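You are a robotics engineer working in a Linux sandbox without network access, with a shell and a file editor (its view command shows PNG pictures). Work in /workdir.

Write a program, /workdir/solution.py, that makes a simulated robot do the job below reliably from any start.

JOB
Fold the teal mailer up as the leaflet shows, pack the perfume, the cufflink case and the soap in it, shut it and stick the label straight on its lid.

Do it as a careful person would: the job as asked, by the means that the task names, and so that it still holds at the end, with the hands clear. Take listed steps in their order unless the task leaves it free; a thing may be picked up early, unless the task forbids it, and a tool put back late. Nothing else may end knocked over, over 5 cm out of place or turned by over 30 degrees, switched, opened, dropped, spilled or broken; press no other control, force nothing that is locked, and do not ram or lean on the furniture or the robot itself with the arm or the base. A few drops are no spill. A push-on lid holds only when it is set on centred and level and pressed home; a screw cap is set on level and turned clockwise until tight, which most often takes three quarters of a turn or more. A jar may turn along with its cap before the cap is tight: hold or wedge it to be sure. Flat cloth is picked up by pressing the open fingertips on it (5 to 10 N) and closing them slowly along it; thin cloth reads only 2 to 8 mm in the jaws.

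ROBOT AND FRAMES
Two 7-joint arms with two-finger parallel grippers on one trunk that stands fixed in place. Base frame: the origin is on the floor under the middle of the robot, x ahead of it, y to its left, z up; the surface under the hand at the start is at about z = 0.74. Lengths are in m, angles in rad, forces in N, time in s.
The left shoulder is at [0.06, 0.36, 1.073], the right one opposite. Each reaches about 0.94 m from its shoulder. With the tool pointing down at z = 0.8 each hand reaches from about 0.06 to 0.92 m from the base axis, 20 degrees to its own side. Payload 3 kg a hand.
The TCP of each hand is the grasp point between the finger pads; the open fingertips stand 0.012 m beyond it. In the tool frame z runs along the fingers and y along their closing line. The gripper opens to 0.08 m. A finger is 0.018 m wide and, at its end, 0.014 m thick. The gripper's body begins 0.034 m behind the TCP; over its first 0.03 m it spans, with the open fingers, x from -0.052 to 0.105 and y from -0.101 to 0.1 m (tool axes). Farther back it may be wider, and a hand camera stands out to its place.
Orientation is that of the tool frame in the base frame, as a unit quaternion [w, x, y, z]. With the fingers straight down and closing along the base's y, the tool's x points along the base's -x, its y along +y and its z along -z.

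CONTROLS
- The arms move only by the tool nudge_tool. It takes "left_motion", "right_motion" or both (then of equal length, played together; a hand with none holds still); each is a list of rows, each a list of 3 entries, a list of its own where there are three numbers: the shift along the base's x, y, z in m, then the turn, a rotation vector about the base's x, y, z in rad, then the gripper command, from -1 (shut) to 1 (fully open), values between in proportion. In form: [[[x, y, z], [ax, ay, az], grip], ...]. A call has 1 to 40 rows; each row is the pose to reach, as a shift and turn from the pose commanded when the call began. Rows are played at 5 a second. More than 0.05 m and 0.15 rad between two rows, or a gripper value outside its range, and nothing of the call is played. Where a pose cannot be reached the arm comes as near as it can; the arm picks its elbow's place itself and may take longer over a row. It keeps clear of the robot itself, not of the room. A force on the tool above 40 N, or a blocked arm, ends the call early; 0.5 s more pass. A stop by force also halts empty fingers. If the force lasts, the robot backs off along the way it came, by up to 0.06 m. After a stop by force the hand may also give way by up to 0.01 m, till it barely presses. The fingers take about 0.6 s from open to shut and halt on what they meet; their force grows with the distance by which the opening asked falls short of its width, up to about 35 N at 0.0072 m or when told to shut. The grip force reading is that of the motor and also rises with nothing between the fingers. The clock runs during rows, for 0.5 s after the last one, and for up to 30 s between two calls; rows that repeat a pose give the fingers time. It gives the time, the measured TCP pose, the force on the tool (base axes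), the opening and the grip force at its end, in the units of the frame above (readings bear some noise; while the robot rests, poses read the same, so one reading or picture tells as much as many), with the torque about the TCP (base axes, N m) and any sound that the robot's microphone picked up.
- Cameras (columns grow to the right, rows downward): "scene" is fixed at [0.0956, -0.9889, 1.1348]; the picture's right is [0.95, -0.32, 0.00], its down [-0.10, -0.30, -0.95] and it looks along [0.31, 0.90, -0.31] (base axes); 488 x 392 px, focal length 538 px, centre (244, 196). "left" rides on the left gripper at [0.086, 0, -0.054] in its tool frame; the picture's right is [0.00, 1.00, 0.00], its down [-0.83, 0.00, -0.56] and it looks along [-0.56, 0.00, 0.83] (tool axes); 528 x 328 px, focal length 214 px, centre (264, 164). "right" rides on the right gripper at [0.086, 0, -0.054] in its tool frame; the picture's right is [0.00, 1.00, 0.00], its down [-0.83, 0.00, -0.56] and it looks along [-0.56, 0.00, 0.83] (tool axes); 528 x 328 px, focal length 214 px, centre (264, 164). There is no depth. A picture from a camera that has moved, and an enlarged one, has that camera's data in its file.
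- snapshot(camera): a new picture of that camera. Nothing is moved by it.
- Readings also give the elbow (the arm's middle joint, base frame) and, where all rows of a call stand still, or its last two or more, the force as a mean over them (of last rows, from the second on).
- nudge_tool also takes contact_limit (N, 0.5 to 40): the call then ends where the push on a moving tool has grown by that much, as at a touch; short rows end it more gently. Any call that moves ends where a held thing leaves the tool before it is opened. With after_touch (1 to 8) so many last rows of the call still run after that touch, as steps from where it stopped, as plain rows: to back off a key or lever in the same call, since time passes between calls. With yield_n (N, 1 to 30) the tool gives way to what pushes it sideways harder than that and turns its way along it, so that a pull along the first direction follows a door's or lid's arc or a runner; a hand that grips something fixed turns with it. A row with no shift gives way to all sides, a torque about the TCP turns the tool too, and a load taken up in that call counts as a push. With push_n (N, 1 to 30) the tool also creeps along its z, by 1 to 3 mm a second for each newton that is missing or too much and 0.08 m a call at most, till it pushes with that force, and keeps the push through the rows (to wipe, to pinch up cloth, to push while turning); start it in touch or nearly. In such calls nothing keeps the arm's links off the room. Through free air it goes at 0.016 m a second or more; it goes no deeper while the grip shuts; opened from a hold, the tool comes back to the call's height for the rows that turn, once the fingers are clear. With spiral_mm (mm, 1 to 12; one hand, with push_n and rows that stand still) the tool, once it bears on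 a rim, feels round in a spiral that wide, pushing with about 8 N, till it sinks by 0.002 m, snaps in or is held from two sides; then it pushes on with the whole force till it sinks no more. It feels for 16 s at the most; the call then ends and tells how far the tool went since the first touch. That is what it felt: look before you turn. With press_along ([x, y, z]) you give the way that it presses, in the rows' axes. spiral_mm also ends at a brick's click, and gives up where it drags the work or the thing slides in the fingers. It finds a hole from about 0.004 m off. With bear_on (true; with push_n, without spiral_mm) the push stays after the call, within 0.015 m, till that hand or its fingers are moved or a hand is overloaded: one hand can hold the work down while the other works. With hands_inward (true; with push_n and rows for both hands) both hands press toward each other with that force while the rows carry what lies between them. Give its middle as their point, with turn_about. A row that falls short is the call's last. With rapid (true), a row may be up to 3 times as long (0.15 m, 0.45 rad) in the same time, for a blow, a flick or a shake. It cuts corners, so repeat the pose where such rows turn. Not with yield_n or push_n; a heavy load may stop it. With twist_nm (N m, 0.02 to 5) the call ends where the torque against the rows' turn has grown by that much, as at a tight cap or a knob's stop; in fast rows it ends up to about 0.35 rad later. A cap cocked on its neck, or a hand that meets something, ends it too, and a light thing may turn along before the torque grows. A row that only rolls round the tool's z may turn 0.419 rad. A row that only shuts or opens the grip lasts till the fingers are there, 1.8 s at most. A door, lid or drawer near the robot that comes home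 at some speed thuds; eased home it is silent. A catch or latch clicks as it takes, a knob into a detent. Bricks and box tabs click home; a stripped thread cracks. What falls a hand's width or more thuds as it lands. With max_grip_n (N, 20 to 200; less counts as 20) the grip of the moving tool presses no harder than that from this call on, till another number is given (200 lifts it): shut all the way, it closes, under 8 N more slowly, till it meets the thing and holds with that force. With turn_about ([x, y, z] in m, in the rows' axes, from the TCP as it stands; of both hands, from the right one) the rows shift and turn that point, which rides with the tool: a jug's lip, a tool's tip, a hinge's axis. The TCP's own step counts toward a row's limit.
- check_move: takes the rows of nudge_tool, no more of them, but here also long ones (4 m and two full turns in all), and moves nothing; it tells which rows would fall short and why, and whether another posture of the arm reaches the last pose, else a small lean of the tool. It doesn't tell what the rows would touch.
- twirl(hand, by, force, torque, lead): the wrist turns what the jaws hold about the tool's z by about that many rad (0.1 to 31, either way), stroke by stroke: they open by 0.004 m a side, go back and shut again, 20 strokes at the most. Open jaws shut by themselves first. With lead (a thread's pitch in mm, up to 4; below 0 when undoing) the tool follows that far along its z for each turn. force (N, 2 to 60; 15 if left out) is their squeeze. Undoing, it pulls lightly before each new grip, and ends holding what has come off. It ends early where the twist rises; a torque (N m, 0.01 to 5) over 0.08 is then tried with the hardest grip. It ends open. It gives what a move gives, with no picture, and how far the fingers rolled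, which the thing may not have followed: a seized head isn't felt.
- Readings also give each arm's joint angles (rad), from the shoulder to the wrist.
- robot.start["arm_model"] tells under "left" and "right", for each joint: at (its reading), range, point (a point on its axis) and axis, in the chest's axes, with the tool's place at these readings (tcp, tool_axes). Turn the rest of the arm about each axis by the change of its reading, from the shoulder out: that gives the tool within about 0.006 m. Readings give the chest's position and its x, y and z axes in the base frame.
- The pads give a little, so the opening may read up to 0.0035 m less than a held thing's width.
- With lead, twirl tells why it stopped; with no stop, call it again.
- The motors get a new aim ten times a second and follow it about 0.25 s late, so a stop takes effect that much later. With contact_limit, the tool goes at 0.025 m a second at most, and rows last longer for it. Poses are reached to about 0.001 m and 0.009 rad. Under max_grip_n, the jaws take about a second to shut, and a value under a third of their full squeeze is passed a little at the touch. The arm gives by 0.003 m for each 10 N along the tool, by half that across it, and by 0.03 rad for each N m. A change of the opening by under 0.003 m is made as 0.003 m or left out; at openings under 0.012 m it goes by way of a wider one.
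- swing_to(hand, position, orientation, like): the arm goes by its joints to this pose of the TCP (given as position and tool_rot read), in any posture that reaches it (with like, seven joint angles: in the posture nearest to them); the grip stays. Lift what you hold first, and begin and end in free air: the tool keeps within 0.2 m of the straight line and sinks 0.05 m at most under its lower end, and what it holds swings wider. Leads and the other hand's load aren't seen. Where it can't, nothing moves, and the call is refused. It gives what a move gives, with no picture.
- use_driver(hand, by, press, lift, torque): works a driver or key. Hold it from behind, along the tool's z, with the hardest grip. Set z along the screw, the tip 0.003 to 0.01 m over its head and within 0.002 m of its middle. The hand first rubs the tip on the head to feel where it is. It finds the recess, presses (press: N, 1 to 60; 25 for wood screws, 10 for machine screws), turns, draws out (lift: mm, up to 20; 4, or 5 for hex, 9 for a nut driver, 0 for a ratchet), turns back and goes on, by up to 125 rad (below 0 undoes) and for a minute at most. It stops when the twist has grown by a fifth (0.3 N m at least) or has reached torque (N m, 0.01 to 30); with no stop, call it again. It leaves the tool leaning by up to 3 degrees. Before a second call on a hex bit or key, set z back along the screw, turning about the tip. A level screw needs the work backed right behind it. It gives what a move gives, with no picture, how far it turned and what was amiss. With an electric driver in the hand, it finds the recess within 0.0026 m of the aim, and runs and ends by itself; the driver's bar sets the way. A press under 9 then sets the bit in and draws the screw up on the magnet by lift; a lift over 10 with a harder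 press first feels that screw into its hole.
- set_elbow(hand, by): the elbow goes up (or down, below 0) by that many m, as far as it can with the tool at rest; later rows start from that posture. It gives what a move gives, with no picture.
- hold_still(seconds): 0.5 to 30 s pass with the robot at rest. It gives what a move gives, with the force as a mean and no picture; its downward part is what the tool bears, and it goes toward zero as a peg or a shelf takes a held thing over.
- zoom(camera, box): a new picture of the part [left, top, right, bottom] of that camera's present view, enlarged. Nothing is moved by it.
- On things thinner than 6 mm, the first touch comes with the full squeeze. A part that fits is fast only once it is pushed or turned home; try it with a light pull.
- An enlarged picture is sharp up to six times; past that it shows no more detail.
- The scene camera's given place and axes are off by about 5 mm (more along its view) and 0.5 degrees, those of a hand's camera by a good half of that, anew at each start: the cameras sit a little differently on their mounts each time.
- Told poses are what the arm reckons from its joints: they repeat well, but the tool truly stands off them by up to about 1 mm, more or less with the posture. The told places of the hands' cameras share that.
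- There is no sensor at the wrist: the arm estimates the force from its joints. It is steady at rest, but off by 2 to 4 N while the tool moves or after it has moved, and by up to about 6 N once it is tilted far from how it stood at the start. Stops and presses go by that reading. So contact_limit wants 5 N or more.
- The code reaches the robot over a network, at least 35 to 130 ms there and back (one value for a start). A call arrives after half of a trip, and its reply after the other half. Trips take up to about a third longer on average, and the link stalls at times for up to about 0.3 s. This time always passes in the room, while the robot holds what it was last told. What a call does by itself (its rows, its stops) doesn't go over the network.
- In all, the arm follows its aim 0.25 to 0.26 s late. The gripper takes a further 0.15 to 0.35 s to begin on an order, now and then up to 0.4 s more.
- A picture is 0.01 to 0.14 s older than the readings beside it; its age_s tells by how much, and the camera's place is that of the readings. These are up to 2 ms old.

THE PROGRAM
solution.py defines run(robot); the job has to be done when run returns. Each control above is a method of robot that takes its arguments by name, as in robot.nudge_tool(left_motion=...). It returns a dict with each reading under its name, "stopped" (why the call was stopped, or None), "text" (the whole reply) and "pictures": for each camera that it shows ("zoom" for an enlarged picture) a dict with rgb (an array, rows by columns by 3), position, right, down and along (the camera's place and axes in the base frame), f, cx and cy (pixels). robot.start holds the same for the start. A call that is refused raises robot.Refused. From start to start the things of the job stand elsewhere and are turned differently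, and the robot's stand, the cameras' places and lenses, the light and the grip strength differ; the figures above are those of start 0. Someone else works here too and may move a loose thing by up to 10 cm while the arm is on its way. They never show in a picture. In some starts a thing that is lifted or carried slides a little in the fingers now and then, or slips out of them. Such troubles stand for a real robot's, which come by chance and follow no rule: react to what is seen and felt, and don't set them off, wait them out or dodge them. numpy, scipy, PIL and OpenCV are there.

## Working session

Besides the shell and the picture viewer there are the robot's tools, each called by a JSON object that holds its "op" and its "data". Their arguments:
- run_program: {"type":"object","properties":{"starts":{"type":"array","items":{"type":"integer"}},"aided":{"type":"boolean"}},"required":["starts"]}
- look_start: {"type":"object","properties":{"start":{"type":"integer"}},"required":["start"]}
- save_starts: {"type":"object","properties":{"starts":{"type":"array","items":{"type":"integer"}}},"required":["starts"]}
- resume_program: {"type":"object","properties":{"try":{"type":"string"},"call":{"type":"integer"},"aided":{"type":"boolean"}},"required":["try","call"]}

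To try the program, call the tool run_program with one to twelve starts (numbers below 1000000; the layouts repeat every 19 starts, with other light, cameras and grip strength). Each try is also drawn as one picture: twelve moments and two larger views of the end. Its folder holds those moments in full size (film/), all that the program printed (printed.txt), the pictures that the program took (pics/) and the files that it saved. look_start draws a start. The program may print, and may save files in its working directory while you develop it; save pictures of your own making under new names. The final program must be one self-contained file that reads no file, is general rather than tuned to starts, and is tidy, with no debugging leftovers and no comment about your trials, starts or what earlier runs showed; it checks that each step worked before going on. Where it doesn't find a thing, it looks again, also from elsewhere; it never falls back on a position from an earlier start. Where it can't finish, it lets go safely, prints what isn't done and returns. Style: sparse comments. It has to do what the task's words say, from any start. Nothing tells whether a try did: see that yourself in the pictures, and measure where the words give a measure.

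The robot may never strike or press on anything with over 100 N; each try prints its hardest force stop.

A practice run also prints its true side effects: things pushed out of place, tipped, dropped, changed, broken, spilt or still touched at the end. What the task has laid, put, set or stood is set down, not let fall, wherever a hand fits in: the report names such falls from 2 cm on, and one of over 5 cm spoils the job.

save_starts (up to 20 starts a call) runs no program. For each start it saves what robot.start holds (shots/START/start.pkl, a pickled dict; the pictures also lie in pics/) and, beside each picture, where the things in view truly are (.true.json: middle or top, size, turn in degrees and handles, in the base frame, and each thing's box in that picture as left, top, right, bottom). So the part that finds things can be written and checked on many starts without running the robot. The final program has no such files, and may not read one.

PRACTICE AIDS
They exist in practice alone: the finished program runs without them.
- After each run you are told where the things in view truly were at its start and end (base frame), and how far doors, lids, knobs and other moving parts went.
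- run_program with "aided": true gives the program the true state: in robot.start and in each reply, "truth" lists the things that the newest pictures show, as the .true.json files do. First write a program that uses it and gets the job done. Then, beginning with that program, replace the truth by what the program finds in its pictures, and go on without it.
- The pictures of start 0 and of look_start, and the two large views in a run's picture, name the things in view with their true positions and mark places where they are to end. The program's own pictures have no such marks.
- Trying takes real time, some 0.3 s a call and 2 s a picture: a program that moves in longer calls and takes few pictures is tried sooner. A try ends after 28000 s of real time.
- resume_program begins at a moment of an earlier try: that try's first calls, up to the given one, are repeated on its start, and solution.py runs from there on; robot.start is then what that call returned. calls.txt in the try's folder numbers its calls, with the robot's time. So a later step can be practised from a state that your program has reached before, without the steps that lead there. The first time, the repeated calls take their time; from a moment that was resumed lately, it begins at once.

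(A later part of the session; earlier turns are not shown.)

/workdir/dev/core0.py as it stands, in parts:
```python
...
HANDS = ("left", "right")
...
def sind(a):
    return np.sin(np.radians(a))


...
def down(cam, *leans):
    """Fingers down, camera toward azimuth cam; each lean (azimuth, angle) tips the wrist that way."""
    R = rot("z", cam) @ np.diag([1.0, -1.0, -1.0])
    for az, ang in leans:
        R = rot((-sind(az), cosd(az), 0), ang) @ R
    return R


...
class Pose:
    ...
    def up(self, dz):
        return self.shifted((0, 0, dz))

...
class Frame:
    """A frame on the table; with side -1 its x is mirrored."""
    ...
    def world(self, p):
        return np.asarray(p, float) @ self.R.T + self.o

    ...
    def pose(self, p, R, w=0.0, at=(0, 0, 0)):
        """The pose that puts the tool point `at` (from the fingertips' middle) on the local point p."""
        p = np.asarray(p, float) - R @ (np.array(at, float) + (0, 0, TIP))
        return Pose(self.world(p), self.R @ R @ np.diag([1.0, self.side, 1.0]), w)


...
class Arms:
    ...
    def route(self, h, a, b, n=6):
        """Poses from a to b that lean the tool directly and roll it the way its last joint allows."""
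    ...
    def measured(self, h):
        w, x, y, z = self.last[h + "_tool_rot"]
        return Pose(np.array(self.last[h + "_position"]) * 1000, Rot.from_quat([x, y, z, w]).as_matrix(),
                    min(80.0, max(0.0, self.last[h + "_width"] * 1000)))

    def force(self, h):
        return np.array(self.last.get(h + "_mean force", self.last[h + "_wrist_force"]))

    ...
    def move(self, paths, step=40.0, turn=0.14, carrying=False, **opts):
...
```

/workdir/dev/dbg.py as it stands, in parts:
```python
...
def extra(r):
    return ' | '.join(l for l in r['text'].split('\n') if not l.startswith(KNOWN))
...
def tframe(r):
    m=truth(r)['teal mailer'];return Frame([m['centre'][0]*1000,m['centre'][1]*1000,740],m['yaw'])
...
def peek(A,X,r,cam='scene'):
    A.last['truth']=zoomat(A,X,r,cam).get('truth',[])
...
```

{"op": "run_program", "data": {"starts": [0,1,8,12,14,30,43,62], "aided": true}}

```text
start 0: the program ran to its end; ended at 26 s after 23 calls; force stops 1, the hardest at 63 N; side effects: gift label is still touched; picture: runs/063_start0/film.png
truly, at the start (base frame, m): teal mailer middle [0.419, -0.301, 0.741], turned 7.0 degrees; perfume middle [0.419, 0.184, 0.751], turned 131.0 degrees; teal mailer inside top [0.419, -0.297, 0.743], turned 7.0 degrees; cufflink case middle [0.527, 0.257, 0.75], turned 150.0 degrees; soap middle [0.303, 0.082, 0.749], turned 170.0 degrees; label middle [0.382, -0.506, 0.815], turned -86.0 degrees; teal mailer front wall middle [0.43, -0.39, 0.741], turned to 0.0 degrees (shut 90.0, open 0.0); label feeder middle [0.422, -0.503, 0.777], turned -86.0 degrees; leaflet middle [0.734, 0.062, 0.873], turned -84.0 degrees; teal mailer right front ear middle [0.542, -0.376, 0.741], turned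 to -0.0 degrees (shut 90.0, open 0.0); teal mailer right outer wall middle [0.54, -0.287, 0.741], turned to -0.0 degrees (shut 90.0, open 0.0); teal mailer left front ear middle [0.317, -0.402, 0.741], turned to -0.0 degrees (shut 90.0, open 0.0); teal mailer right wall top middle [0.573, -0.283, 0.741], turned to 0.0 degrees (shut 90.0, open 0.0); teal mailer back wall middle [0.408, -0.212, 0.741], turned to -0.0 degrees (shut 90.0, open 0.0); teal mailer left outer wall middle [0.298, -0.316, 0.741], turned to -0.0 degrees (shut 90.0, open 0.0); teal mailer right inner wall middle [0.606, -0.279, 0.741], turned to 0.0 degrees (shut 90.0, open 0.0)
truly, at the end (base frame, m): teal mailer middle [0.419, -0.302, 0.742], turned 7.0 degrees; perfume middle [0.419, 0.184, 0.751], turned 131.0 degrees; teal mailer inside top [0.419, -0.298, 0.743], turned 7.0 degrees; soap middle [0.303, 0.082, 0.749], turned 170.0 degrees; label middle [0.382, -0.506, 0.815], turned -86.0 degrees; teal mailer front wall middle [0.43, -0.391, 0.742], turned to 0.0 degrees (shut 90.0, open 0.0); teal mailer back wall middle [0.409, -0.213, 0.742], turned to -0.0 degrees (shut 90.0, open 0.0); teal mailer lid middle [0.398, -0.126, 0.742], turned to 0.0 degrees (shut 90.0, open 0.0); teal mailer left front ear middle [0.317, -0.403, 0.742], turned to 0.0 degrees (shut 90.0, open 0.0); label feeder middle [0.422, -0.503, 0.777], turned -86.0 degrees; teal mailer right back ear middle [0.522, -0.201, 0.742], turned to 0.0 degrees (shut 90.0, open 0.0); teal mailer right lid wing middle [0.499, -0.113, 0.742], turned to 0.0 degrees (shut 90.0, open 0.0); teal mailer right front ear middle [0.542, -0.376, 0.742], turned to 0.0 degrees (shut 90.0, open 0.0); teal mailer left lid wing middle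 [0.297, -0.137, 0.742], turned to 0.0 degrees (shut 90.0, open 0.0); teal mailer left back ear middle [0.296, -0.228, 0.742], turned to 0.0 degrees (shut 90.0, open 0.0); teal mailer tuck flap middle [0.388, -0.042, 0.742], turned to -0.0 degrees (shut 90.0, open 0.0)
truly, parts that move: teal mailer front wall turns from 90 (shut) to 0 (open) degrees: 0 at the start, 0 to 0 on the way, 0 at the end; teal mailer right front ear turns from 90 (shut) to 0 (open) degrees: -0 at the start, -0 to -0 on the way, 0 at the end; teal mailer right outer wall turns from 90 (shut) to 0 (open) degrees: -0 at the start, -0 to -0 on the way, -0 at the end; teal mailer left front ear turns from 90 (shut) to 0 (open) degrees: -0 at the start, -0 to -0 on the way, 0 at the end; teal mailer right wall top turns from 90 (shut) to 0 (open) degrees: 0 at the start, 0 to 0 on the way, 0 at the end; teal mailer back wall turns from 90 (shut) to 0 (open) degrees: -0 at the start, -0 to -0 on the way, -0 at the end; teal mailer left outer wall turns from 90 (shut) to 0 (open) degrees: -0 at the start, -0 to -0 on the way, -0 at the end; teal mailer right inner wall turns from 90 (shut) to 0 (open) degrees: 0 at the start, 0 to 0 on the way, 0 at the end
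TROUBLE call 23 stopped in row 6 (right hand): the force on the tool passed its limit at 63 N (the readings are from after the stop); the commanded pose is now the measured one

start 1: the program ran to its end; ended at 49 s after 37 calls; force stops 2, the hardest at 56 N; side effects: none; picture: runs/063_start1/film.png
truly, at the start (base frame, m): teal mailer middle [0.399, -0.193, 0.741], turned -82.0 degrees; perfume middle [0.403, 0.169, 0.751], turned -85.0 degrees; teal mailer inside top [0.403, -0.192, 0.743], turned -82.0 degrees; cufflink case middle [0.504, 0.202, 0.75], turned -155.0 degrees; soap middle [0.653, 0.077, 0.749], turned 6.0 degrees; label middle [0.524, -0.479, 0.815], turned -85.0 degrees; teal mailer right back ear middle [0.503, -0.292, 0.741], turned to 0.0 degrees (shut 90.0, open 0.0); teal mailer right lid wing middle [0.59, -0.268, 0.741], turned to 0.0 degrees (shut 90.0, open 0.0); label feeder middle [0.565, -0.475, 0.777], turned -85.0 degrees; teal mailer right outer wall middle [0.417, -0.313, 0.741], turned to -0.0 degrees (shut 90.0, open 0.0); teal mailer right wall top middle [0.421, -0.346, 0.741], turned to 0.0 degrees (shut 90.0, open 0.0); teal mailer right inner wall middle [0.426, -0.379, 0.741], turned to 0.0 degrees (shut 90.0, open 0.0); teal mailer back wall middle [0.488, -0.18, 0.741], turned to -0.0 degrees (shut 90.0, open 0.0); teal mailer lid middle [0.575, -0.167, 0.741], turned to -0.0 degrees (shut 90.0, open 0.0); teal mailer right front ear middle [0.328, -0.318, 0.741], turned to -0.0 degrees (shut 90.0, open 0.0); teal mailer left lid wing middle [0.561, -0.066, 0.741], turned to 0.0 degrees (shut 90.0, open 0.0)
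truly, at the end (base frame, m): teal mailer middle [0.375, -0.162, 0.741], turned -107.0 degrees; teal mailer inside top [0.378, -0.163, 0.743], turned -107.0 degrees; soap middle [0.653, 0.077, 0.749], turned 6.0 degrees; label middle [0.524, -0.479, 0.815], turned -85.0 degrees; teal mailer left outer wall middle [0.41, -0.045, 0.741], turned to -0.0 degrees (shut 90.0, open 0.0); teal mailer right back ear middle [0.426, -0.296, 0.741], turned to -0.0 degrees (shut 90.0, open 0.0); teal mailer right outer wall middle [0.34, -0.278, 0.741], turned to -0.0 degrees (shut 90.0, open 0.0); teal mailer left wall top middle [0.419, -0.013, 0.742], turned to 0.1 degrees (shut 90.0, open 0.0); teal mailer right wall top middle [0.33, -0.31, 0.742], turned to 0.1 degrees (shut 90.0, open 0.0); teal mailer left front ear middle [0.323, -0.027, 0.742], turned to 0.0 degrees (shut 90.0, open 0.0); teal mailer left inner wall middle [0.429, 0.019, 0.742], turned to -0.0 degrees (shut 90.0, open 0.0); teal mailer right inner wall middle [0.32, -0.342, 0.742], turned to -0.0 degrees (shut 90.0, open 0.0); teal mailer left back ear middle [0.492, -0.078, 0.742], turned to 0.0 degrees (shut 90.0, open 0.0); teal mailer back wall middle [0.46, -0.187, 0.741], turned to -0.0 degrees (shut 90.0, open 0.0); teal mailer front wall middle [0.289, -0.136, 0.742], turned to 0.0 degrees (shut 90.0, open 0.0); teal mailer right lid wing middle [0.516, -0.311, 0.742], turned to 0.0 degrees (shut 90.0, open 0.0)
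truly, parts that move: teal mailer right back ear turns from 90 (shut) to 0 (open) degrees: 0 at the start, 0 to 0.1 on the way, -0 at the end; teal mailer right lid wing turns from 90 (shut) to 0 (open) degrees: 0 at the start, 0 to 0 on the way, 0 at the end; teal mailer right outer wall turns from 90 (shut) to 0 (open) degrees: -0 at the start, -0 to -0 on the way, -0 at the end; teal mailer right wall top turns from 90 (shut) to 0 (open) degrees: 0 at the start, 0 to 0.1 on the way, 0.1 at the end; teal mailer right inner wall turns from 90 (shut) to 0 (open) degrees: 0 at the start, 0 to 0 on the way, -0 at the end; teal mailer back wall turns from 90 (shut) to 0 (open) degrees: -0 at the start, -0 to -0 on the way, -0 at the end; teal mailer lid turns from 90 (shut) to 0 (open) degrees: -0 at the start, -0 to -0 on the way, -0 at the end; teal mailer right front ear turns from 90 (shut) to 0 (open) degrees: -0 at the start, -0 to -0 on the way, 0 at the end
(0, 60) 0 3.5 30 0 [8. 8.] -> [ 2. 57.] 0.0
stopped in row 5 (right hand): the force on the tool passed its limit at 56 N (the reading
(0, 0) 50 3.5 30 0 [7. 8.] -> [-3.  0.] 1.0
resync right [-1.1  0.4 -1.4]
(0, 0) -50 2.5 45 30 [6. 9.] -> [-24.  -4.] -27.0
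resync right [ 1.  -0.9  0.2]
stopped in row 9 (left hand): the force on the tool passed its limit at 40 N (the readings
(0, -50) 0 2.5 45 30 [6. 8.] -> [  0. -29.] 1.0

start 8: the program ran to its end; ended at 52 s after 37 calls; force stops 4, the hardest at 49 N; side effects: none; picture: runs/063_start8/film.png
truly, at the start (base frame, m): teal mailer middle [0.363, -0.012, 0.741], turned -117.0 degrees; perfume middle [0.469, 0.31, 0.751], turned 180.0 degrees; teal mailer inside top [0.367, -0.014, 0.743], turned -117.0 degrees; cufflink case middle [0.588, 0.132, 0.75], turned -137.0 degrees; soap middle [0.365, 0.348, 0.749], turned 104.0 degrees; label middle [0.562, -0.42, 0.815], turned -88.0 degrees; teal mailer tuck flap middle [0.597, -0.13, 0.741], turned to -0.0 degrees (shut 90.0, open 0.0); teal mailer right lid wing middle [0.476, -0.184, 0.741], turned to 0.0 degrees (shut 90.0, open 0.0); teal mailer lid middle [0.521, -0.092, 0.741], turned to -0.0 degrees (shut 90.0, open 0.0); leaflet middle [0.76, 0.195, 0.873], turned -98.0 degrees; teal mailer left inner wall middle [0.448, 0.156, 0.741], turned to 0.0 degrees (shut 90.0, open 0.0); teal mailer back wall middle [0.443, -0.053, 0.741], turned to -0.0 degrees (shut 90.0, open 0.0); teal mailer right back ear middle [0.391, -0.153, 0.741], turned to 0.0 degrees (shut 90.0, open 0.0); teal mailer left lid wing middle [0.568, -0.001, 0.741], turned to 0.0 degrees (shut 90.0, open 0.0); teal mailer left wall top middle [0.433, 0.126, 0.741], turned to 0.0 degrees (shut 90.0, open 0.0); label feeder middle [0.603, -0.419, 0.777], turned -88.0 degrees
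truly, at the end (base frame, m): teal mailer middle [0.348, -0.018, 0.742], turned -121.0 degrees; perfume middle [0.469, 0.31, 0.751], turned 180.0 degrees; teal mailer inside top [0.351, -0.02, 0.743], turned -121.0 degrees; cufflink case middle [0.588, 0.132, 0.75], turned -137.0 degrees; label middle [0.562, -0.42, 0.815], turned -88.0 degrees; teal mailer right back ear middle [0.365, -0.161, 0.742], turned to 0.0 degrees (shut 90.0, open 0.0); teal mailer left outer wall middle [0.411, 0.086, 0.742], turned to 0.0 degrees (shut 90.0, open 0.0); teal mailer left front ear middle [0.331, 0.124, 0.742], turned to 0.0 degrees (shut 90.0, open 0.0); teal mailer left wall top middle [0.428, 0.115, 0.742], turned to 0.1 degrees (shut 90.0, open 0.0); teal mailer right outer wall middle [0.285, -0.122, 0.742], turned to -0.0 degrees (shut 90.0, open 0.0); teal mailer back wall middle [0.425, -0.065, 0.742], turned to -0.0 degrees (shut 90.0, open 0.0); teal mailer right wall top middle [0.267, -0.151, 0.742], turned to 0.1 degrees (shut 90.0, open 0.0); teal mailer front wall middle [0.271, 0.028, 0.742], turned to 0.0 degrees (shut 90.0, open 0.0); teal mailer left inner wall middle [0.445, 0.143, 0.742], turned to 0.0 degrees (shut 90.0, open 0.0); teal mailer right lid wing middle [0.448, -0.198, 0.742], turned to 0.0 degrees (shut 90.0, open 0.0); teal mailer right inner wall middle [0.25, -0.18, 0.742], turned to 0.0 degrees (shut 90.0, open 0.0)
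truly, parts that move: teal mailer tuck flap turns from 90 (shut) to 0 (open) degrees: -0 at the start, -0 to -0 on the way, -0 at the end; teal mailer right lid wing turns from 90 (shut) to 0 (open) degrees: 0 at the start, 0 to 0 on the way, 0 at the end; teal mailer lid turns from 90 (shut) to 0 (open) degrees: -0 at the start, -0 to -0 on the way, -0 at the end; teal mailer left inner wall turns from 90 (shut) to 0 (open) degrees: 0 at the start, 0 to 0 on the way, 0 at the end; teal mailer back wall turns from 90 (shut) to 0 (open) degrees: -0 at the start, -0 to -0 on the way, -0 at the end; teal mailer right back ear turns from 90 (shut) to 0 (open) degrees: 0 at the start, 0 to 0 on the way, 0 at the end; teal mailer left lid wing turns from 90 (shut) to 0 (open) degrees: 0 at the start, 0 to 0 on the way, 0 at the end; teal mailer left wall top turns from 90 (shut) to 0 (open) degrees: 0 at the start, 0 to 0.1 on the way, 0.1 at the end
stopped in row 7 (right hand): the force on the tool passed its limit at 40 N (the reading
(0, 60) 0 3.5 30 0 [12.  9.] -> [1. 9.] 0.0
stopped in row 11 (right hand): the force on the tool passed its limit at 49 N (the readin
(0, 0) 50 3.5 30 0 [ 9. 13.] -> [-6.  2.] 12.0
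stopped in row 12 (left hand): the force on the tool passed its limit at 40 N (the reading
(0, 0) -50 2.5 45 30 [10. 12.] -> [-11.  -4.] -16.0
resync right [0.7 0.8 1. ]
stopped in row 7 (left hand): the force on the tool passed its limit at 40 N (the readings
resync left [ 0.8  1.7 -0.7]
(0, -50) 0 2.5 45 30 [ 9. 11.] -> [  0. -14.] 0.0

start 12: the program ran to its end; ended at 52 s after 37 calls; force stops 3, the hardest at 40 N; side effects: none; picture: runs/063_start12/film.png
truly, at the start (base frame, m): teal mailer middle [0.519, 0.013, 0.741], turned -117.0 degrees; perfume middle [0.721, 0.167, 0.751], turned 149.0 degrees; teal mailer inside top [0.523, 0.011, 0.743], turned -117.0 degrees; cufflink case middle [0.647, 0.266, 0.75], turned 118.0 degrees; soap middle [0.458, 0.368, 0.749], turned 159.0 degrees; label middle [0.664, -0.324, 0.815], turned -97.0 degrees; teal mailer right back ear middle [0.547, -0.128, 0.741], turned to 0.0 degrees (shut 90.0, open 0.0); teal mailer right lid wing middle [0.633, -0.158, 0.741], turned to 0.0 degrees (shut 90.0, open 0.0); label feeder middle [0.705, -0.33, 0.777], turned -97.0 degrees; teal mailer right wall top middle [0.449, -0.126, 0.741], turned to 0.0 degrees (shut 90.0, open 0.0); teal mailer right inner wall middle [0.434, -0.155, 0.741], turned to 0.0 degrees (shut 90.0, open 0.0); teal mailer right outer wall middle [0.464, -0.095, 0.741], turned to -0.0 degrees (shut 90.0, open 0.0); teal mailer lid middle [0.678, -0.067, 0.741], turned to -0.0 degrees (shut 90.0, open 0.0); teal mailer back wall middle [0.599, -0.027, 0.741], turned to -0.0 degrees (shut 90.0, open 0.0); teal mailer tuck flap middle [0.753, -0.104, 0.741], turned to -0.0 degrees (shut 90.0, open 0.0); teal mailer left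 front ear middle [0.491, 0.154, 0.741], turned to -0.0 degrees (shut 90.0, open 0.0)
truly, at the end (base frame, m): teal mailer middle [0.503, 0.02, 0.741], turned -121.0 degrees; perfume middle [0.722, 0.177, 0.751], turned 158.0 degrees; teal mailer inside top [0.507, 0.018, 0.743], turned -121.0 degrees; cufflink case middle [0.648, 0.271, 0.75], turned 119.0 degrees; soap middle [0.458, 0.368, 0.749], turned 159.0 degrees; label middle [0.664, -0.324, 0.815], turned -97.0 degrees; teal mailer right back ear middle [0.521, -0.122, 0.742], turned to 0.0 degrees (shut 90.0, open 0.0); teal mailer left outer wall middle [0.565, 0.125, 0.741], turned to -0.0 degrees (shut 90.0, open 0.0); teal mailer left front ear middle [0.485, 0.163, 0.742], turned to 0.0 degrees (shut 90.0, open 0.0); teal mailer right outer wall middle [0.441, -0.084, 0.741], turned to -0.0 degrees (shut 90.0, open 0.0); teal mailer left wall top middle [0.582, 0.154, 0.742], turned to 0.1 degrees (shut 90.0, open 0.0); teal mailer right wall top middle [0.424, -0.113, 0.742], turned to 0.1 degrees (shut 90.0, open 0.0); teal mailer back wall middle [0.58, -0.025, 0.741], turned to -0.0 degrees (shut 90.0, open 0.0); teal mailer front wall middle [0.426, 0.066, 0.742], turned to 0.0 degrees (shut 90.0, open 0.0); teal mailer left inner wall middle [0.599, 0.183, 0.742], turned to 0.0 degrees (shut 90.0, open 0.0); teal mailer right lid wing middle [0.605, -0.158, 0.742], turned to 0.0 degrees (shut 90.0, open 0.0)
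truly, parts that move: teal mailer right back ear turns from 90 (shut) to 0 (open) degrees: 0 at the start, 0 to 0 on the way, 0 at the end; teal mailer right lid wing turns from 90 (shut) to 0 (open) degrees: 0 at the start, 0 to 0 on the way, 0 at the end; teal mailer right wall top turns from 90 (shut) to 0 (open) degrees: 0 at the start, 0 to 0.1 on the way, 0.1 at the end; teal mailer right inner wall turns from 90 (shut) to 0 (open) degrees: 0 at the start, 0 to 0 on the way, 0 at the end; teal mailer right outer wall turns from 90 (shut) to 0 (open) degrees: -0 at the start, -0 to -0 on the way, -0 at the end; teal mailer lid turns from 90 (shut) to 0 (open) degrees: -0 at the start, -0 to -0 on the way, -0 at the end; teal mailer back wall turns from 90 (shut) to 0 (open) degrees: -0 at the start, -0 to -0 on the way, -0 at the end; teal mailer tuck flap turns from 90 (shut) to 0 (open) degrees: -0 at the start, -0 to -0 on the way, -0 at the end
stopped in row 13 (right hand): the force on the tool passed its limit at 40 N (the readin
(0, 60) 0 3.5 30 0 [10.  6.] -> [ 2. 39.] 0.0
stopped in row 16 (right hand): the force on the tool passed its limit at 40 N (the readin
(0, 0) 50 3.5 30 0 [12.  9.] -> [-11.   1.] 21.0
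(0, 0) -50 2.5 45 30 [6. 3.] -> [-7. -1.] -25.0
stopped in row 10 (left hand): the force on the tool passed its limit at 40 N (the reading
(0, -50) 0 2.5 45 30 [8. 4.] -> [  0. -33.] 0.0

start 14: the program ran to its end; ended at 49 s after 37 calls; force stops 3, the hardest at 40 N; side effects: none; picture: runs/063_start14/film.png
truly, at the start (base frame, m): teal mailer middle [0.436, -0.068, 0.741], turned -176.0 degrees; perfume middle [0.524, 0.227, 0.751], turned 131.0 degrees; teal mailer inside top [0.437, -0.072, 0.743], turned -176.0 degrees; cufflink case middle [0.607, 0.119, 0.75], turned -32.0 degrees; soap middle [0.415, 0.246, 0.749], turned 44.0 degrees; label middle [0.608, -0.464, 0.815], turned -65.0 degrees; label feeder middle [0.645, -0.446, 0.777], turned -65.0 degrees; teal mailer left lid wing middle [0.552, -0.238, 0.741], turned to 0.0 degrees (shut 90.0, open 0.0); teal mailer tuck flap middle [0.457, -0.329, 0.741], turned to -0.0 degrees (shut 90.0, open 0.0); teal mailer left front ear middle [0.543, 0.028, 0.741], turned to -0.0 degrees (shut 90.0, open 0.0); leaflet middle [0.838, 0.185, 0.873], turned -92.0 degrees; teal mailer lid middle [0.45, -0.245, 0.741], turned to -0.0 degrees (shut 90.0, open 0.0); teal mailer left back ear middle [0.556, -0.148, 0.741], turned to 0.0 degrees (shut 90.0, open 0.0); teal mailer front wall middle [0.429, 0.02, 0.741], turned to 0.0 degrees (shut 90.0, open 0.0); teal mailer back wall middle [0.443, -0.158, 0.741], turned to -0.0 degrees (shut 90.0, open 0.0); teal mailer left wall top middle [0.591, -0.056, 0.741], turned to 0.0 degrees (shut 90.0, open 0.0)
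truly, at the end (base frame, m): teal mailer middle [0.429, -0.04, 0.742], turned -167.0 degrees; perfume middle [0.524, 0.227, 0.751], turned 131.0 degrees; teal mailer inside top [0.43, -0.044, 0.743], turned -167.0 degrees; cufflink case middle [0.6, 0.136, 0.75], turned -37.0 degrees; soap middle [0.415, 0.246, 0.749], turned 44.0 degrees; label middle [0.608, -0.464, 0.815], turned -65.0 degrees; teal mailer front wall middle [0.409, 0.047, 0.742], turned to -0.0 degrees (shut 90.0, open 0.0); teal mailer back wall middle [0.448, -0.127, 0.742], turned to -0.0 degrees (shut 90.0, open 0.0); teal mailer lid middle [0.468, -0.213, 0.742], turned to 0.0 degrees (shut 90.0, open 0.0); teal mailer left front ear middle [0.52, 0.071, 0.742], turned to 0.0 degrees (shut 90.0, open 0.0); teal mailer right back ear middle [0.337, -0.151, 0.742], turned to 0.2 degrees (shut 90.0, open 0.0); teal mailer right lid wing middle [0.368, -0.236, 0.742], turned to 0.1 degrees (shut 90.0, open 0.0); teal mailer left outer wall middle [0.547, -0.013, 0.742], turned to 0.0 degrees (shut 90.0, open 0.0); teal mailer right front ear middle [0.299, 0.021, 0.742], turned to 0.0 degrees (shut 90.0, open 0.0); teal mailer left back ear middle [0.559, -0.101, 0.742], turned to 0.1 degrees (shut 90.0, open 0.0); teal mailer left lid wing middle [0.567, -0.192, 0.742], turned to 0.1 degrees (shut 90.0, open 0.0)
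truly, parts that move: teal mailer left lid wing turns from 90 (shut) to 0 (open) degrees: 0 at the start, 0 to 0.1 on the way, 0.1 at the end; teal mailer tuck flap turns from 90 (shut) to 0 (open) degrees: -0 at the start, -0 to -0 on the way, 0 at the end; teal mailer left front ear turns from 90 (shut) to 0 (open) degrees: -0 at the start, -0 to -0 on the way, 0 at the end; teal mailer lid turns from 90 (shut) to 0 (open) degrees: -0 at the start, -0 to -0 on the way, 0 at the end; teal mailer left back ear turns from 90 (shut) to 0 (open) degrees: 0 at the start, 0 to 0.1 on the way, 0.1 at the end; teal mailer front wall turns from 90 (shut) to 0 (open) degrees: 0 at the start, 0 to 0 on the way, -0 at the end; teal mailer back wall turns from 90 (shut) to 0 (open) degrees: -0 at the start, -0 to -0 on the way, -0 at the end; teal mailer left wall top turns from 90 (shut) to 0 (open) degrees: 0 at the start, 0 to 0 on the way, 0 at the end
(0, 60) 0 3.5 30 0 [8. 9.] -> [ 3. 53.] 0.0
stopped in row 14 (right hand): the force on the tool passed its limit at 40 N (the readin
(0, 0) 50 3.5 30 0 [ 8. 10.] -> [-3.  2.] 16.0
stopped in row 8 (left hand): the force on the tool passed its limit at 40 N (the readings
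(0, 0) -50 2.5 45 30 [10.  7.] -> [-7. -4.] -8.0
stopped in row 8 (left hand): the force on the tool passed its limit at 40 N (the readings
(0, -50) 0 2.5 45 30 [7. 6.] -> [  2. -23.] 1.0

start 30: the program ran to its end; ended at 49 s after 37 calls; force stops 4, the hardest at 42 N; side effects: none; picture: runs/063_start30/film.png
truly, at the start (base frame, m): teal mailer middle [0.422, 0.006, 0.741], turned -109.0 degrees; perfume middle [0.517, 0.285, 0.751], turned 5.0 degrees; teal mailer inside top [0.426, 0.005, 0.743], turned -109.0 degrees; cufflink case middle [0.402, 0.272, 0.75], turned 68.0 degrees; soap middle [0.607, 0.198, 0.749], turned 39.0 degrees; label middle [0.443, -0.446, 0.815], turned -89.0 degrees; teal mailer left inner wall middle [0.485, 0.184, 0.741], turned to 0.0 degrees (shut 90.0, open 0.0); teal mailer left wall top middle [0.474, 0.153, 0.741], turned to 0.0 degrees (shut 90.0, open 0.0); teal mailer right lid wing middle [0.557, -0.149, 0.741], turned to 0.0 degrees (shut 90.0, open 0.0); teal mailer right back ear middle [0.468, -0.13, 0.741], turned to 0.0 degrees (shut 90.0, open 0.0); teal mailer left outer wall middle [0.463, 0.121, 0.741], turned to -0.0 degrees (shut 90.0, open 0.0); teal mailer lid middle [0.59, -0.052, 0.741], turned to -0.0 degrees (shut 90.0, open 0.0); teal mailer back wall middle [0.507, -0.023, 0.741], turned to -0.0 degrees (shut 90.0, open 0.0); teal mailer left back ear middle [0.543, 0.084, 0.741], turned to 0.0 degrees (shut 90.0, open 0.0); teal mailer left front ear middle [0.377, 0.143, 0.741], turned to -0.0 degrees (shut 90.0, open 0.0); leaflet middle [0.806, 0.211, 0.873], turned -91.0 degrees
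truly, at the end (base frame, m): teal mailer middle [0.405, 0.031, 0.742], turned -113.0 degrees; teal mailer inside top [0.409, 0.029, 0.743], turned -113.0 degrees; cufflink case middle [0.365, 0.281, 0.75], turned 59.0 degrees; soap middle [0.607, 0.198, 0.749], turned 39.0 degrees; label middle [0.443, -0.446, 0.815], turned -89.0 degrees; teal mailer right back ear middle [0.442, -0.108, 0.742], turned to 0.0 degrees (shut 90.0, open 0.0); teal mailer left outer wall middle [0.452, 0.143, 0.741], turned to 0.0 degrees (shut 90.0, open 0.0); teal mailer right outer wall middle [0.357, -0.081, 0.741], turned to -0.0 degrees (shut 90.0, open 0.0); teal mailer left front ear middle [0.368, 0.17, 0.742], turned to 0.0 degrees (shut 90.0, open 0.0); teal mailer left wall top middle [0.465, 0.174, 0.742], turned to 0.1 degrees (shut 90.0, open 0.0); teal mailer right wall top middle [0.344, -0.112, 0.742], turned to 0.1 degrees (shut 90.0, open 0.0); teal mailer left inner wall middle [0.478, 0.205, 0.742], turned to 0.0 degrees (shut 90.0, open 0.0); teal mailer back wall middle [0.487, -0.004, 0.741], turned to -0.0 degrees (shut 90.0, open 0.0); teal mailer right inner wall middle [0.331, -0.143, 0.742], turned to 0.0 degrees (shut 90.0, open 0.0); teal mailer front wall middle [0.323, 0.066, 0.742], turned to 0.0 degrees (shut 90.0, open 0.0); teal mailer left back ear middle [0.53, 0.101, 0.742], turned to 0.0 degrees (shut 90.0, open 0.0)
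truly, parts that move: teal mailer left inner wall turns from 90 (shut) to 0 (open) degrees: 0 at the start, 0 to 0 on the way, 0 at the end; teal mailer left wall top turns from 90 (shut) to 0 (open) degrees: 0 at the start, 0 to 0.1 on the way, 0.1 at the end; teal mailer right lid wing turns from 90 (shut) to 0 (open) degrees: 0 at the start, 0 to 0 on the way, 0 at the end; teal mailer right back ear turns from 90 (shut) to 0 (open) degrees: 0 at the start, 0 to 0 on the way, 0 at the end; teal mailer left outer wall turns from 90 (shut) to 0 (open) degrees: -0 at the start, -0 to -0 on the way, 0 at the end; teal mailer lid turns from 90 (shut) to 0 (open) degrees: -0 at the start, -0 to -0 on the way, -0 at the end; teal mailer back wall turns from 90 (shut) to 0 (open) degrees: -0 at the start, -0 to -0 on the way, -0 at the end; teal mailer left back ear turns from 90 (shut) to 0 (open) degrees: 0 at the start, 0 to 0 on the way, 0 at the end
stopped in row 13 (right hand): the force on the tool passed its limit at 42 N (the readin
(0, 60) 0 3.5 30 0 [10. 10.] -> [ 1. 41.] -2.0
stopped in row 13 (right hand): the force on the tool passed its limit at 40 N (the readin
(0, 0) 50 3.5 30 0 [13. 10.] -> [-8.  2.] 16.0
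stopped in row 13 (left hand): the force on the tool passed its limit at 40 N (the reading
(0, 0) -50 2.5 45 30 [8. 8.] -> [-11.  -4.] -18.0
stopped in row 7 (left hand): the force on the tool passed its limit at 40 N (the readings
(0, -50) 0 2.5 45 30 [7. 7.] -> [  1. -15.] 0.0

start 43: the program ran to its end; ended at 48 s after 37 calls; force stops 1, the hardest at 43 N; side effects: none; picture: runs/063_start43/film.png
truly, at the start (base frame, m): teal mailer middle [0.403, -0.129, 0.741], turned 25.0 degrees; perfume middle [0.445, 0.19, 0.751], turned 85.0 degrees; teal mailer inside top [0.402, -0.126, 0.743], turned 25.0 degrees; cufflink case middle [0.547, 0.139, 0.75], turned -161.0 degrees; soap middle [0.578, 0.264, 0.749], turned -14.0 degrees; label middle [0.438, -0.49, 0.815], turned -55.0 degrees; label feeder middle [0.472, -0.467, 0.777], turned -55.0 degrees; teal mailer right front ear middle [0.544, -0.161, 0.741], turned to -0.0 degrees (shut 90.0, open 0.0); teal mailer front wall middle [0.441, -0.21, 0.741], turned to 0.0 degrees (shut 90.0, open 0.0); teal mailer right lid wing middle [0.421, 0.076, 0.741], turned to 0.0 degrees (shut 90.0, open 0.0); teal mailer left front ear middle [0.337, -0.257, 0.741], turned to -0.0 degrees (shut 90.0, open 0.0); teal mailer right outer wall middle [0.514, -0.078, 0.741], turned to -0.0 degrees (shut 90.0, open 0.0); teal mailer right back ear middle [0.469, -0.001, 0.741], turned to 0.0 degrees (shut 90.0, open 0.0); teal mailer right wall top middle [0.544, -0.064, 0.741], turned to 0.0 degrees (shut 90.0, open 0.0); leaflet middle [0.796, 0.134, 0.873], turned -81.0 degrees; teal mailer tuck flap middle [0.293, 0.108, 0.741], turned to -0.0 degrees (shut 90.0, open 0.0)
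truly, at the end (base frame, m): teal mailer middle [0.398, -0.116, 0.742], turned 11.0 degrees; perfume middle [0.449, 0.211, 0.751], turned 81.0 degrees; teal mailer inside top [0.397, -0.113, 0.743], turned 11.0 degrees; cufflink case middle [0.547, 0.139, 0.75], turned -161.0 degrees; label middle [0.438, -0.49, 0.815], turned -55.0 degrees; teal mailer front wall middle [0.414, -0.204, 0.742], turned to 0.0 degrees (shut 90.0, open 0.0); teal mailer back wall middle [0.381, -0.028, 0.742], turned to -0.0 degrees (shut 90.0, open 0.0); teal mailer lid middle [0.365, 0.058, 0.742], turned to 0.0 degrees (shut 90.0, open 0.0); teal mailer left front ear middle [0.302, -0.224, 0.742], turned to 0.0 degrees (shut 90.0, open 0.0); teal mailer right back ear middle [0.493, -0.009, 0.742], turned to 0.0 degrees (shut 90.0, open 0.0); teal mailer right lid wing middle [0.465, 0.078, 0.742], turned to 0.1 degrees (shut 90.0, open 0.0); teal mailer left back ear middle [0.27, -0.051, 0.742], turned to 0.1 degrees (shut 90.0, open 0.0); teal mailer left lid wing middle [0.265, 0.04, 0.742], turned to 0.1 degrees (shut 90.0, open 0.0); teal mailer right front ear middle [0.526, -0.182, 0.742], turned to 0.0 degrees (shut 90.0, open 0.0); teal mailer left outer wall middle [0.279, -0.139, 0.742], turned to 0.0 degrees (shut 90.0, open 0.0); teal mailer right outer wall middle [0.517, -0.094, 0.742], turned to 0.0 degrees (shut 90.0, open 0.0)
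truly, parts that move: teal mailer right front ear turns from 90 (shut) to 0 (open) degrees: -0 at the start, -0 to -0 on the way, 0 at the end; teal mailer front wall turns from 90 (shut) to 0 (open) degrees: 0 at the start, 0 to 0 on the way, 0 at the end; teal mailer right lid wing turns from 90 (shut) to 0 (open) degrees: 0 at the start, 0 to 0.1 on the way, 0.1 at the end; teal mailer left front ear turns from 90 (shut) to 0 (open) degrees: -0 at the start, -0 to -0 on the way, 0 at the end; teal mailer right outer wall turns from 90 (shut) to 0 (open) degrees: -0 at the start, -0 to -0 on the way, 0 at the end; teal mailer right back ear turns from 90 (shut) to 0 (open) degrees: 0 at the start, 0 to 0.1 on the way, 0 at the end; teal mailer right wall top turns from 90 (shut) to 0 (open) degrees: 0 at the start, 0 to 0 on the way, 0 at the end; teal mailer tuck flap turns from 90 (shut) to 0 (open) degrees: -0 at the start, -0 to -0 on the way, 0 at the end
(0, 60) 0 3.5 30 0 [ 7. 10.] -> [ 1. 56.] 0.0
stopped in row 7 (right hand): the force on the tool passed its limit at 43 N (the reading
(0, 0) 50 3.5 30 0 [8. 9.] -> [-3.  2.] 3.0
(0, 0) -50 2.5 45 30 [4. 6.] -> [-1. -3.] -18.0
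resync right [-1.4 -1.2 -0.2]
(0, -50) 0 2.5 45 30 [7. 7.] -> [  1. -40.] 1.0

start 62: the program ran to its end; ended at 32 s after 27 calls; force stops 2, the hardest at 40 N; side effects: gift mailer is still touched; gift mailer front is still touched; picture: runs/063_start62/film.png
truly, at the start (base frame, m): teal mailer middle [0.403, -0.129, 0.741], turned 25.0 degrees; perfume middle [0.445, 0.19, 0.751], turned 85.0 degrees; teal mailer inside top [0.402, -0.126, 0.743], turned 25.0 degrees; cufflink case middle [0.547, 0.139, 0.75], turned -161.0 degrees; soap middle [0.578, 0.264, 0.749], turned -14.0 degrees; label middle [0.438, -0.49, 0.815], turned -55.0 degrees; leaflet middle [0.796, 0.134, 0.873], turned -81.0 degrees; teal mailer right front ear middle [0.544, -0.161, 0.741], turned to -0.0 degrees (shut 90.0, open 0.0); teal mailer front wall middle [0.441, -0.21, 0.741], turned to 0.0 degrees (shut 90.0, open 0.0); teal mailer right outer wall middle [0.514, -0.078, 0.741], turned to -0.0 degrees (shut 90.0, open 0.0); teal mailer right wall top middle [0.544, -0.064, 0.741], turned to 0.0 degrees (shut 90.0, open 0.0); teal mailer right inner wall middle [0.575, -0.05, 0.741], turned to 0.0 degrees (shut 90.0, open 0.0); label feeder middle [0.472, -0.467, 0.777], turned -55.0 degrees; teal mailer left front ear middle [0.337, -0.257, 0.741], turned to -0.0 degrees (shut 90.0, open 0.0); teal mailer right back ear middle [0.469, -0.001, 0.741], turned to 0.0 degrees (shut 90.0, open 0.0); teal mailer back wall middle [0.366, -0.048, 0.741], turned to -0.0 degrees (shut 90.0, open 0.0)
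truly, at the end (base frame, m): teal mailer middle [0.405, -0.085, 0.742], turned 25.0 degrees; perfume middle [0.447, 0.199, 0.751], turned 84.0 degrees; teal mailer inside top [0.403, -0.082, 0.743], turned 25.0 degrees; cufflink case middle [0.547, 0.139, 0.75], turned -161.0 degrees; label middle [0.438, -0.49, 0.815], turned -55.0 degrees; teal mailer right back ear middle [0.471, 0.042, 0.742], turned to 0.0 degrees (shut 90.0, open 0.0); teal mailer left front ear middle [0.338, -0.213, 0.742], turned to 0.1 degrees (shut 90.0, open 0.0); teal mailer left outer wall middle [0.294, -0.136, 0.742], turned to 0.0 degrees (shut 90.0, open 0.0); teal mailer back wall middle [0.367, -0.004, 0.742], turned to -0.0 degrees (shut 90.0, open 0.0); teal mailer front wall middle [0.442, -0.167, 0.742], turned to 0.0 degrees (shut 90.0, open 0.0); teal mailer right outer wall middle [0.515, -0.035, 0.742], turned to 0.0 degrees (shut 90.0, open 0.0); teal mailer left wall top middle [0.263, -0.15, 0.742], turned to -0.0 degrees (shut 90.0, open 0.0); teal mailer right lid wing middle [0.423, 0.119, 0.742], turned to 0.2 degrees (shut 90.0, open 0.0); teal mailer right wall top middle [0.546, -0.021, 0.742], turned to -0.0 degrees (shut 90.0, open 0.0); teal mailer left inner wall middle [0.233, -0.164, 0.742], turned to -0.0 degrees (shut 90.0, open 0.0); teal mailer lid middle [0.331, 0.076, 0.742], turned to 0.0 degrees (shut 90.0, open 0.0)
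truly, parts that move: teal mailer right front ear turns from 90 (shut) to 0 (open) degrees: -0 at the start, -0 to -0 on the way, -0 at the end; teal mailer front wall turns from 90 (shut) to 0 (open) degrees: 0 at the start, 0 to 0 on the way, 0 at the end; teal mailer right outer wall turns from 90 (shut) to 0 (open) degrees: -0 at the start, -0 to -0 on the way, 0 at the end; teal mailer right wall top turns from 90 (shut) to 0 (open) degrees: 0 at the start, 0 to 0 on the way, -0 at the end; teal mailer right inner wall turns from 90 (shut) to 0 (open) degrees: 0 at the start, 0 to 0 on the way, 0 at the end; teal mailer left front ear turns from 90 (shut) to 0 (open) degrees: -0 at the start, -0 to 0.1 on the way, 0.1 at the end; teal mailer right back ear turns from 90 (shut) to 0 (open) degrees: 0 at the start, 0 to 0 on the way, 0 at the end; teal mailer back wall turns from 90 (shut) to 0 (open) degrees: -0 at the start, -0 to -0 on the way, -0 at the end
stopped in row 14 (right hand): the force on the tool passed its limit at 40 N (the readin
(0, 60) 0 3.5 30 0 [ 6. 11.] -> [ 2. 43.] 0.0
TROUBLE call 27 stopped in row 6 (right hand): the force on the tool passed its limit at 40 N (the readings are from after the stop); the commanded pose is now the measured one
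```

```bash
cd /workdir; sed -n 18,28p runs/063_start8/calls.txt | cut -c1-150; awk '/^== 24/,/^== 25/' runs/063_start8/replies.txt | cut -c1-220; cat > dev/e9.py <<'E'
SIDE={'left':-1,'right':1}
def stroke(A,d,turn,N,v,w=0,lean=0,spin=1,**kw):
    F=tframe(A.last);c=F.world((0,15,0))
    G=lambda s,t:Frame(c+np.r_[d,0]*t,-90+turn*(t-.5),s).pose((105,0,3),down(-s*turn*(t-.5)*(1-spin),(90,lean)),w)
    A.move({h:A.route(h,A.cmd[h],G(s,0).up(15)) for h,s in SIDE.items()});f0={h:A.force(h)[2] for h in HANDS}
    z1=13.5*sind(lean)
    A.move({h:[G(s,0).up(z+z1) for z in(8,3,1,-1,-2.5,-2.5,-2.5)] for h,s in SIDE.items()})
    z={h:A.measured(h).p[2]-G(s,0).p[2] for h,s in SIDE.items()}
    A.move({h:[G(s,0).up(z[h]-N/2.8)]*2 for h,s in SIDE.items()});f=[A.force(h)[2]-f0[h] for h in HANDS]
    L=np.linalg.norm(d)+abs(turn)*1.8;n=int(L/v*5)+3
    u=np.cumsum(np.minimum(1,np.minimum(np.arange(1,n+1),np.arange(n,0,-1)*2)/4));u/=u[-1];st=''
    try: ok=A.move({h:[G(s,t).up(z[h]-N/2.8) for t in u] for h,s in SIDE.items()},**kw)
    except Trouble as e: ok=False
    if not ok: st=re.sub('[a-z:(),;]+ ?','',extra(A.last))[:30]+f'/{n}'
    A.move({h:A.cmd[h].up(15) for h in HANDS});E=tframe(A.last)
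    print(d,turn,'N',N,'v',v,w,lean,spin,np.round(list(z.values()),1),np.round(f),'->',np.round(E.world((0,15,0))-c)[:2],(E.yaw-F.yaw+180)%360-180,st)
def main(A,robot):
    peek(A,(450,0,740),400)
    for N,v,w,lean in((3,30,0,0),(3,15,0,0),(6,15,0,0),(6,8,0,0),(1.5,30,0,0),(4,30,0,12),(4,60,0,0),(4,20,70,0)):
        stroke(A,(0,-60),0,N,v,w,lean)
        stroke(A,(0,0),-30,N,v,w,lean)
        stroke(A,(0,0),30,N,v,w,lean,0 if w==0 else 1)
        stroke(A,(0,60),0,N,v,w,lean)
E
./mk dev/e9.py
```

```text
18 20.0 s snapshot
19 24.2 s nudge_tool
20 24.3 s snapshot
21 24.3 s snapshot
22 26.7 s nudge_tool
23 28.5 s nudge_tool
24 30.4 s nudge_tool
25 31.9 s nudge_tool
26 33.1 s nudge_tool
27 34.8 s nudge_tool
28 37.5 s nudge_tool
== 24 nudge_tool
time_s: 30.4
left_position: [0.3771, 0.0967, 0.7554]
left_tool_rot: [0.002, 0.707, 0.707, -0.001]
left_wrist_force: [0.7, 2.1, 2.4]
left_ft_torque: [-0.22, -0.08, 0.02]
left_width: 0.0
left_grasp_force: 16.9
left_joint angles: [0.504, 0.398, 0.115, 2.623, -0.34, 0.129, -0.623]
left_elbow: [0.229, 0.2559, 1.333]
right_position: [0.3767, -0.1136, 0.7554]
right_tool_rot: [0.0, 0.708, -0.706, 0.0]
right_wrist_force: [0.4, 2.0, 0.6]
right_ft_torque: [-0.26, -0.02, 0.03]
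right_width: 0.0032
right_grasp_force: 2.7
right_joint angles: [0.585, 0.379, 0.042, 2.663, -0.155, 0.099, -0.794]
right_elbow: [0.2202, -0.25, 1.3359]
left joints allow a turn about the tool's z of: [3.665, -3.84]
right joints allow a turn about the tool's z of: [3.84, -3.665]
chest position: [-0.0003, 0.0001, 1.073]
chest axes: [[1.0, 0.0, 0.0], [0.0, 1.0, -0.0001], [0.0, 0.0001, 1.0]]
stops so far: 1, the hardest at 40 N
stopped in row 7 (right hand): the force on the tool passed its limit at 40 N (the readings are from after the stop); the commanded pose is now the measured one
== 25 nudge_tool
```

{"op": "resume_program", "data": {"try": "063_start8", "call": 21, "aided": true}}

```text
start 8: the program ran to its end; ended at 290 s after 162 calls; force stops 12, the hardest at 50 N; side effects: none; picture: runs/064_start8/film.png
truly, at the start (base frame, m): teal mailer middle [0.363, -0.012, 0.741], turned -117.0 degrees; perfume middle [0.469, 0.31, 0.751], turned 180.0 degrees; teal mailer inside top [0.367, -0.014, 0.743], turned -117.0 degrees; cufflink case middle [0.588, 0.132, 0.75], turned -137.0 degrees; soap middle [0.365, 0.348, 0.749], turned 104.0 degrees; label middle [0.562, -0.42, 0.815], turned -88.0 degrees; teal mailer tuck flap middle [0.597, -0.13, 0.741], turned to -0.0 degrees (shut 90.0, open 0.0); teal mailer right lid wing middle [0.476, -0.184, 0.741], turned to 0.0 degrees (shut 90.0, open 0.0); teal mailer lid middle [0.521, -0.092, 0.741], turned to -0.0 degrees (shut 90.0, open 0.0); leaflet middle [0.76, 0.195, 0.873], turned -98.0 degrees; teal mailer left inner wall middle [0.448, 0.156, 0.741], turned to 0.0 degrees (shut 90.0, open 0.0); teal mailer back wall middle [0.443, -0.053, 0.741], turned to -0.0 degrees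 (shut 90.0, open 0.0); teal mailer right back ear middle [0.391, -0.153, 0.741], turned to 0.0 degrees (shut 90.0, open 0.0); teal mailer left lid wing middle [0.568, -0.001, 0.741], turned to 0.0 degrees (shut 90.0, open 0.0); teal mailer left wall top middle [0.433, 0.126, 0.741], turned to 0.0 degrees (shut 90.0, open 0.0); label feeder middle [0.603, -0.419, 0.777], turned -88.0 degrees
truly, at the end (base frame, m): teal mailer middle [0.338, -0.074, 0.742], turned 158.0 degrees; perfume middle [0.469, 0.31, 0.751], turned 180.0 degrees; teal mailer inside top [0.337, -0.078, 0.743], turned 158.0 degrees; cufflink case middle [0.588, 0.132, 0.75], turned -137.0 degrees; soap middle [0.365, 0.348, 0.749], turned 104.0 degrees; label middle [0.562, -0.42, 0.815], turned -88.0 degrees; teal mailer front wall middle [0.372, 0.008, 0.742], turned to -0.0 degrees (shut 90.0, open 0.0); teal mailer back wall middle [0.304, -0.157, 0.742], turned to -0.0 degrees (shut 90.0, open 0.0); teal mailer right front ear middle [0.267, 0.05, 0.742], turned to 0.0 degrees (shut 90.0, open 0.0); teal mailer left back ear middle [0.41, -0.199, 0.742], turned to 0.1 degrees (shut 90.0, open 0.0); teal mailer lid middle [0.271, -0.239, 0.742], turned to 0.0 degrees (shut 90.0, open 0.0); teal mailer left lid wing middle [0.365, -0.278, 0.742], turned to 0.2 degrees (shut 90.0, open 0.0); teal mailer right outer wall middle [0.226, -0.028, 0.742], turned to 0.0 degrees (shut 90.0, open 0.0); teal mailer left outer wall middle [0.451, -0.121, 0.742], turned to 0.0 degrees (shut 90.0, open 0.0); teal mailer right wall top middle [0.195, -0.015, 0.742], turned to 0.1 degrees (shut 90.0, open 0.0); teal mailer right back ear middle [0.2, -0.113, 0.742], turned to 0.4 degrees (shut 90.0,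 open 0.0)
truly, parts that move: teal mailer tuck flap turns from 90 (shut) to 0 (open) degrees: -0 at the start, -0 to -0 on the way, 0 at the end; teal mailer right lid wing turns from 90 (shut) to 0 (open) degrees: 0 at the start, 0 to 0.2 on the way, 0.2 at the end; teal mailer lid turns from 90 (shut) to 0 (open) degrees: -0 at the start, -0 to -0 on the way, 0 at the end; teal mailer left inner wall turns from 90 (shut) to 0 (open) degrees: 0 at the start, 0 to 0 on the way, 0 at the end; teal mailer back wall turns from 90 (shut) to 0 (open) degrees: -0 at the start, -0 to -0 on the way, -0 at the end; teal mailer right back ear turns from 90 (shut) to 0 (open) degrees: 0 at the start, 0 to 0.4 on the way, 0.4 at the end; teal mailer left lid wing turns from 90 (shut) to 0 (open) degrees: 0 at the start, 0 to 0.2 on the way, 0.2 at the end; teal mailer left wall top turns from 90 (shut) to 0 (open) degrees: 0 at the start, 0 to 0 on the way, 0 at the end
(0, -60) 0 N 3 v 30 0 0 1 [ 0.2 -0.2] [4. 8.] -> [  1. -49.] 1.0 
resync right [-0.4 -1.6 -0.8]
(0, 0) -30 N 3 v 30 0 0 1 [ 0.1 -0.3] [4. 8.] -> [-9.  4.] -21.0 
(0, 0) 30 N 3 v 30 0 0 0 [ 0.2 -0.3] [2. 5.] -> [-7. -2.] 4.0 
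(0, 60) 0 N 3 v 30 0 0 1 [-0.1 -0.2] [4. 4.] -> [ 2. 34.] -1.0 
(0, -60) 0 N 3 v 15 0 0 1 [0.1 0. ] [4. 4.] -> [ -1. -53.] 1.0 
(0, 0) -30 N 3 v 15 0 0 1 [ 0.1 -0.3] [4. 4.] -> [-9.  3.] -16.0 
(0, 0) 30 N 3 v 15 0 0 0 [0.1 0. ] [4. 4.] -> [-3. -1.] 1.0 7 42 N /21
(0, 60) 0 N 3 v 15 0 0 1 [ 0.2 -0.3] [5. 8.] -> [ 2. 54.] 0.0 
(0, -60) 0 N 6 v 15 0 0 1 [ 0.  -0.1] [9. 6.] -> [  2. -56.] 0.0 
(0, 0) -30 N 6 v 15 0 0 1 [ 0.2 -0.3] [ 6. 12.] -> [-7.  4.] -21.0 
(0, 0) 30 N 6 v 15 0 0 0 [ 0.1 -0.2] [ 7. 10.] -> [-4.  0.] 3.0 7 43 N /21
(0, 60) 0 N 6 v 15 0 0 1 [-0.1 -0.2] [10.  6.] -> [ 1. 55.] 0.0 
(0, -60) 0 N 6 v 8 0 0 1 [ 0.  -0.2] [7. 7.] -> [  1. -56.] 0.0 
(0, 0) -30 N 6 v 8 0 0 1 [-0.1 -0.2] [6. 5.] -> [1. 1.] -21.0 
(0, 0) 30 N 6 v 8 0 0 0 [ 0.1 -0.1] [7. 8.] -> [-2.  1.] 0.0 5 40 N /36
(0, 60) 0 N 6 v 8 0 0 1 [ 0.3 -0.1] [6. 8.] -> [ 2. 54.] 0.0 
(0, -60) 0 N 1.5 v 30 0 0 1 [-0.1 -0.2] [4. 6.] -> [  0. -46.] 1.0 13 40 N /13
(0, 0) -30 N 1.5 v 30 0 0 1 [ 0.1 -0.3] [3. 6.] -> [-9.  2.] -14.0 
(0, 0) 30 N 1.5 v 30 0 0 0 [ 0.2 -0.1] [5. 4.] -> [-5. -0.] 1.0 6 40 N /12
(0, 60) 0 N 1.5 v 30 0 0 1 [ 0.  -0.2] [5. 5.] -> [ 2. 31.] 0.0 13 40 N /13
(0, -60) 0 N 4 v 30 0 12 1 [2.1 2. ] [8. 9.] -> [  0. -57.] 0.0 
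(0, 0) -30 N 4 v 30 0 12 1 [2.3 2.2] [9. 6.] -> [ 1. -2.] -22.0 
(0, 0) 30 N 4 v 30 0 12 0 [2.4 1.8] [6. 7.] -> [ 8. -5.] 22.0 
(0, 60) 0 N 4 v 30 0 12 1 [2.2 2.2] [6. 6.] -> [ 0. 56.] 0.0 
(0, -60) 0 N 4 v 60 0 0 1 [ 0.1 -0.5] [6. 6.] -> [ 1. -9.] 0.0 4 40 N /8
(0, 0) -30 N 4 v 60 0 0 1 [ 0.  -0.2] [5. 6.] -> [-5. -1.] -3.0 4 40 N /7
(0, 0) 30 N 4 v 60 0 0 0 [ 0.  -0.2] [8. 9.] -> [-6.  1.] 4.0 5 43 N /7
(0, 60) 0 N 4 v 60 0 0 1 [ 0.1 -0.3] [4. 7.] -> [ 1. 12.] -1.0 5 50 N /8
resync left [ 0.3 -1.3  0.1]
(0, -60) 0 N 4 v 20 70 0 1 [ 0.  -0.2] [8. 7.] -> [  0. -52.] 1.0 
(0, 0) -30 N 4 v 20 70 0 1 [0.1 0. ] [8. 8.] -> [1. 0.] -11.0 
(0, 0) 30 N 4 v 20 70 0 1 [0.1 0. ] [7. 7.] -> [-4. -1.] 6.0 12 40 N /16
(0, 60) 0 N 4 v 20 70 0 1 [ 0.2 -0.3] [7. 9.] -> [0. 9.] 1.0 6 40 N /18
```

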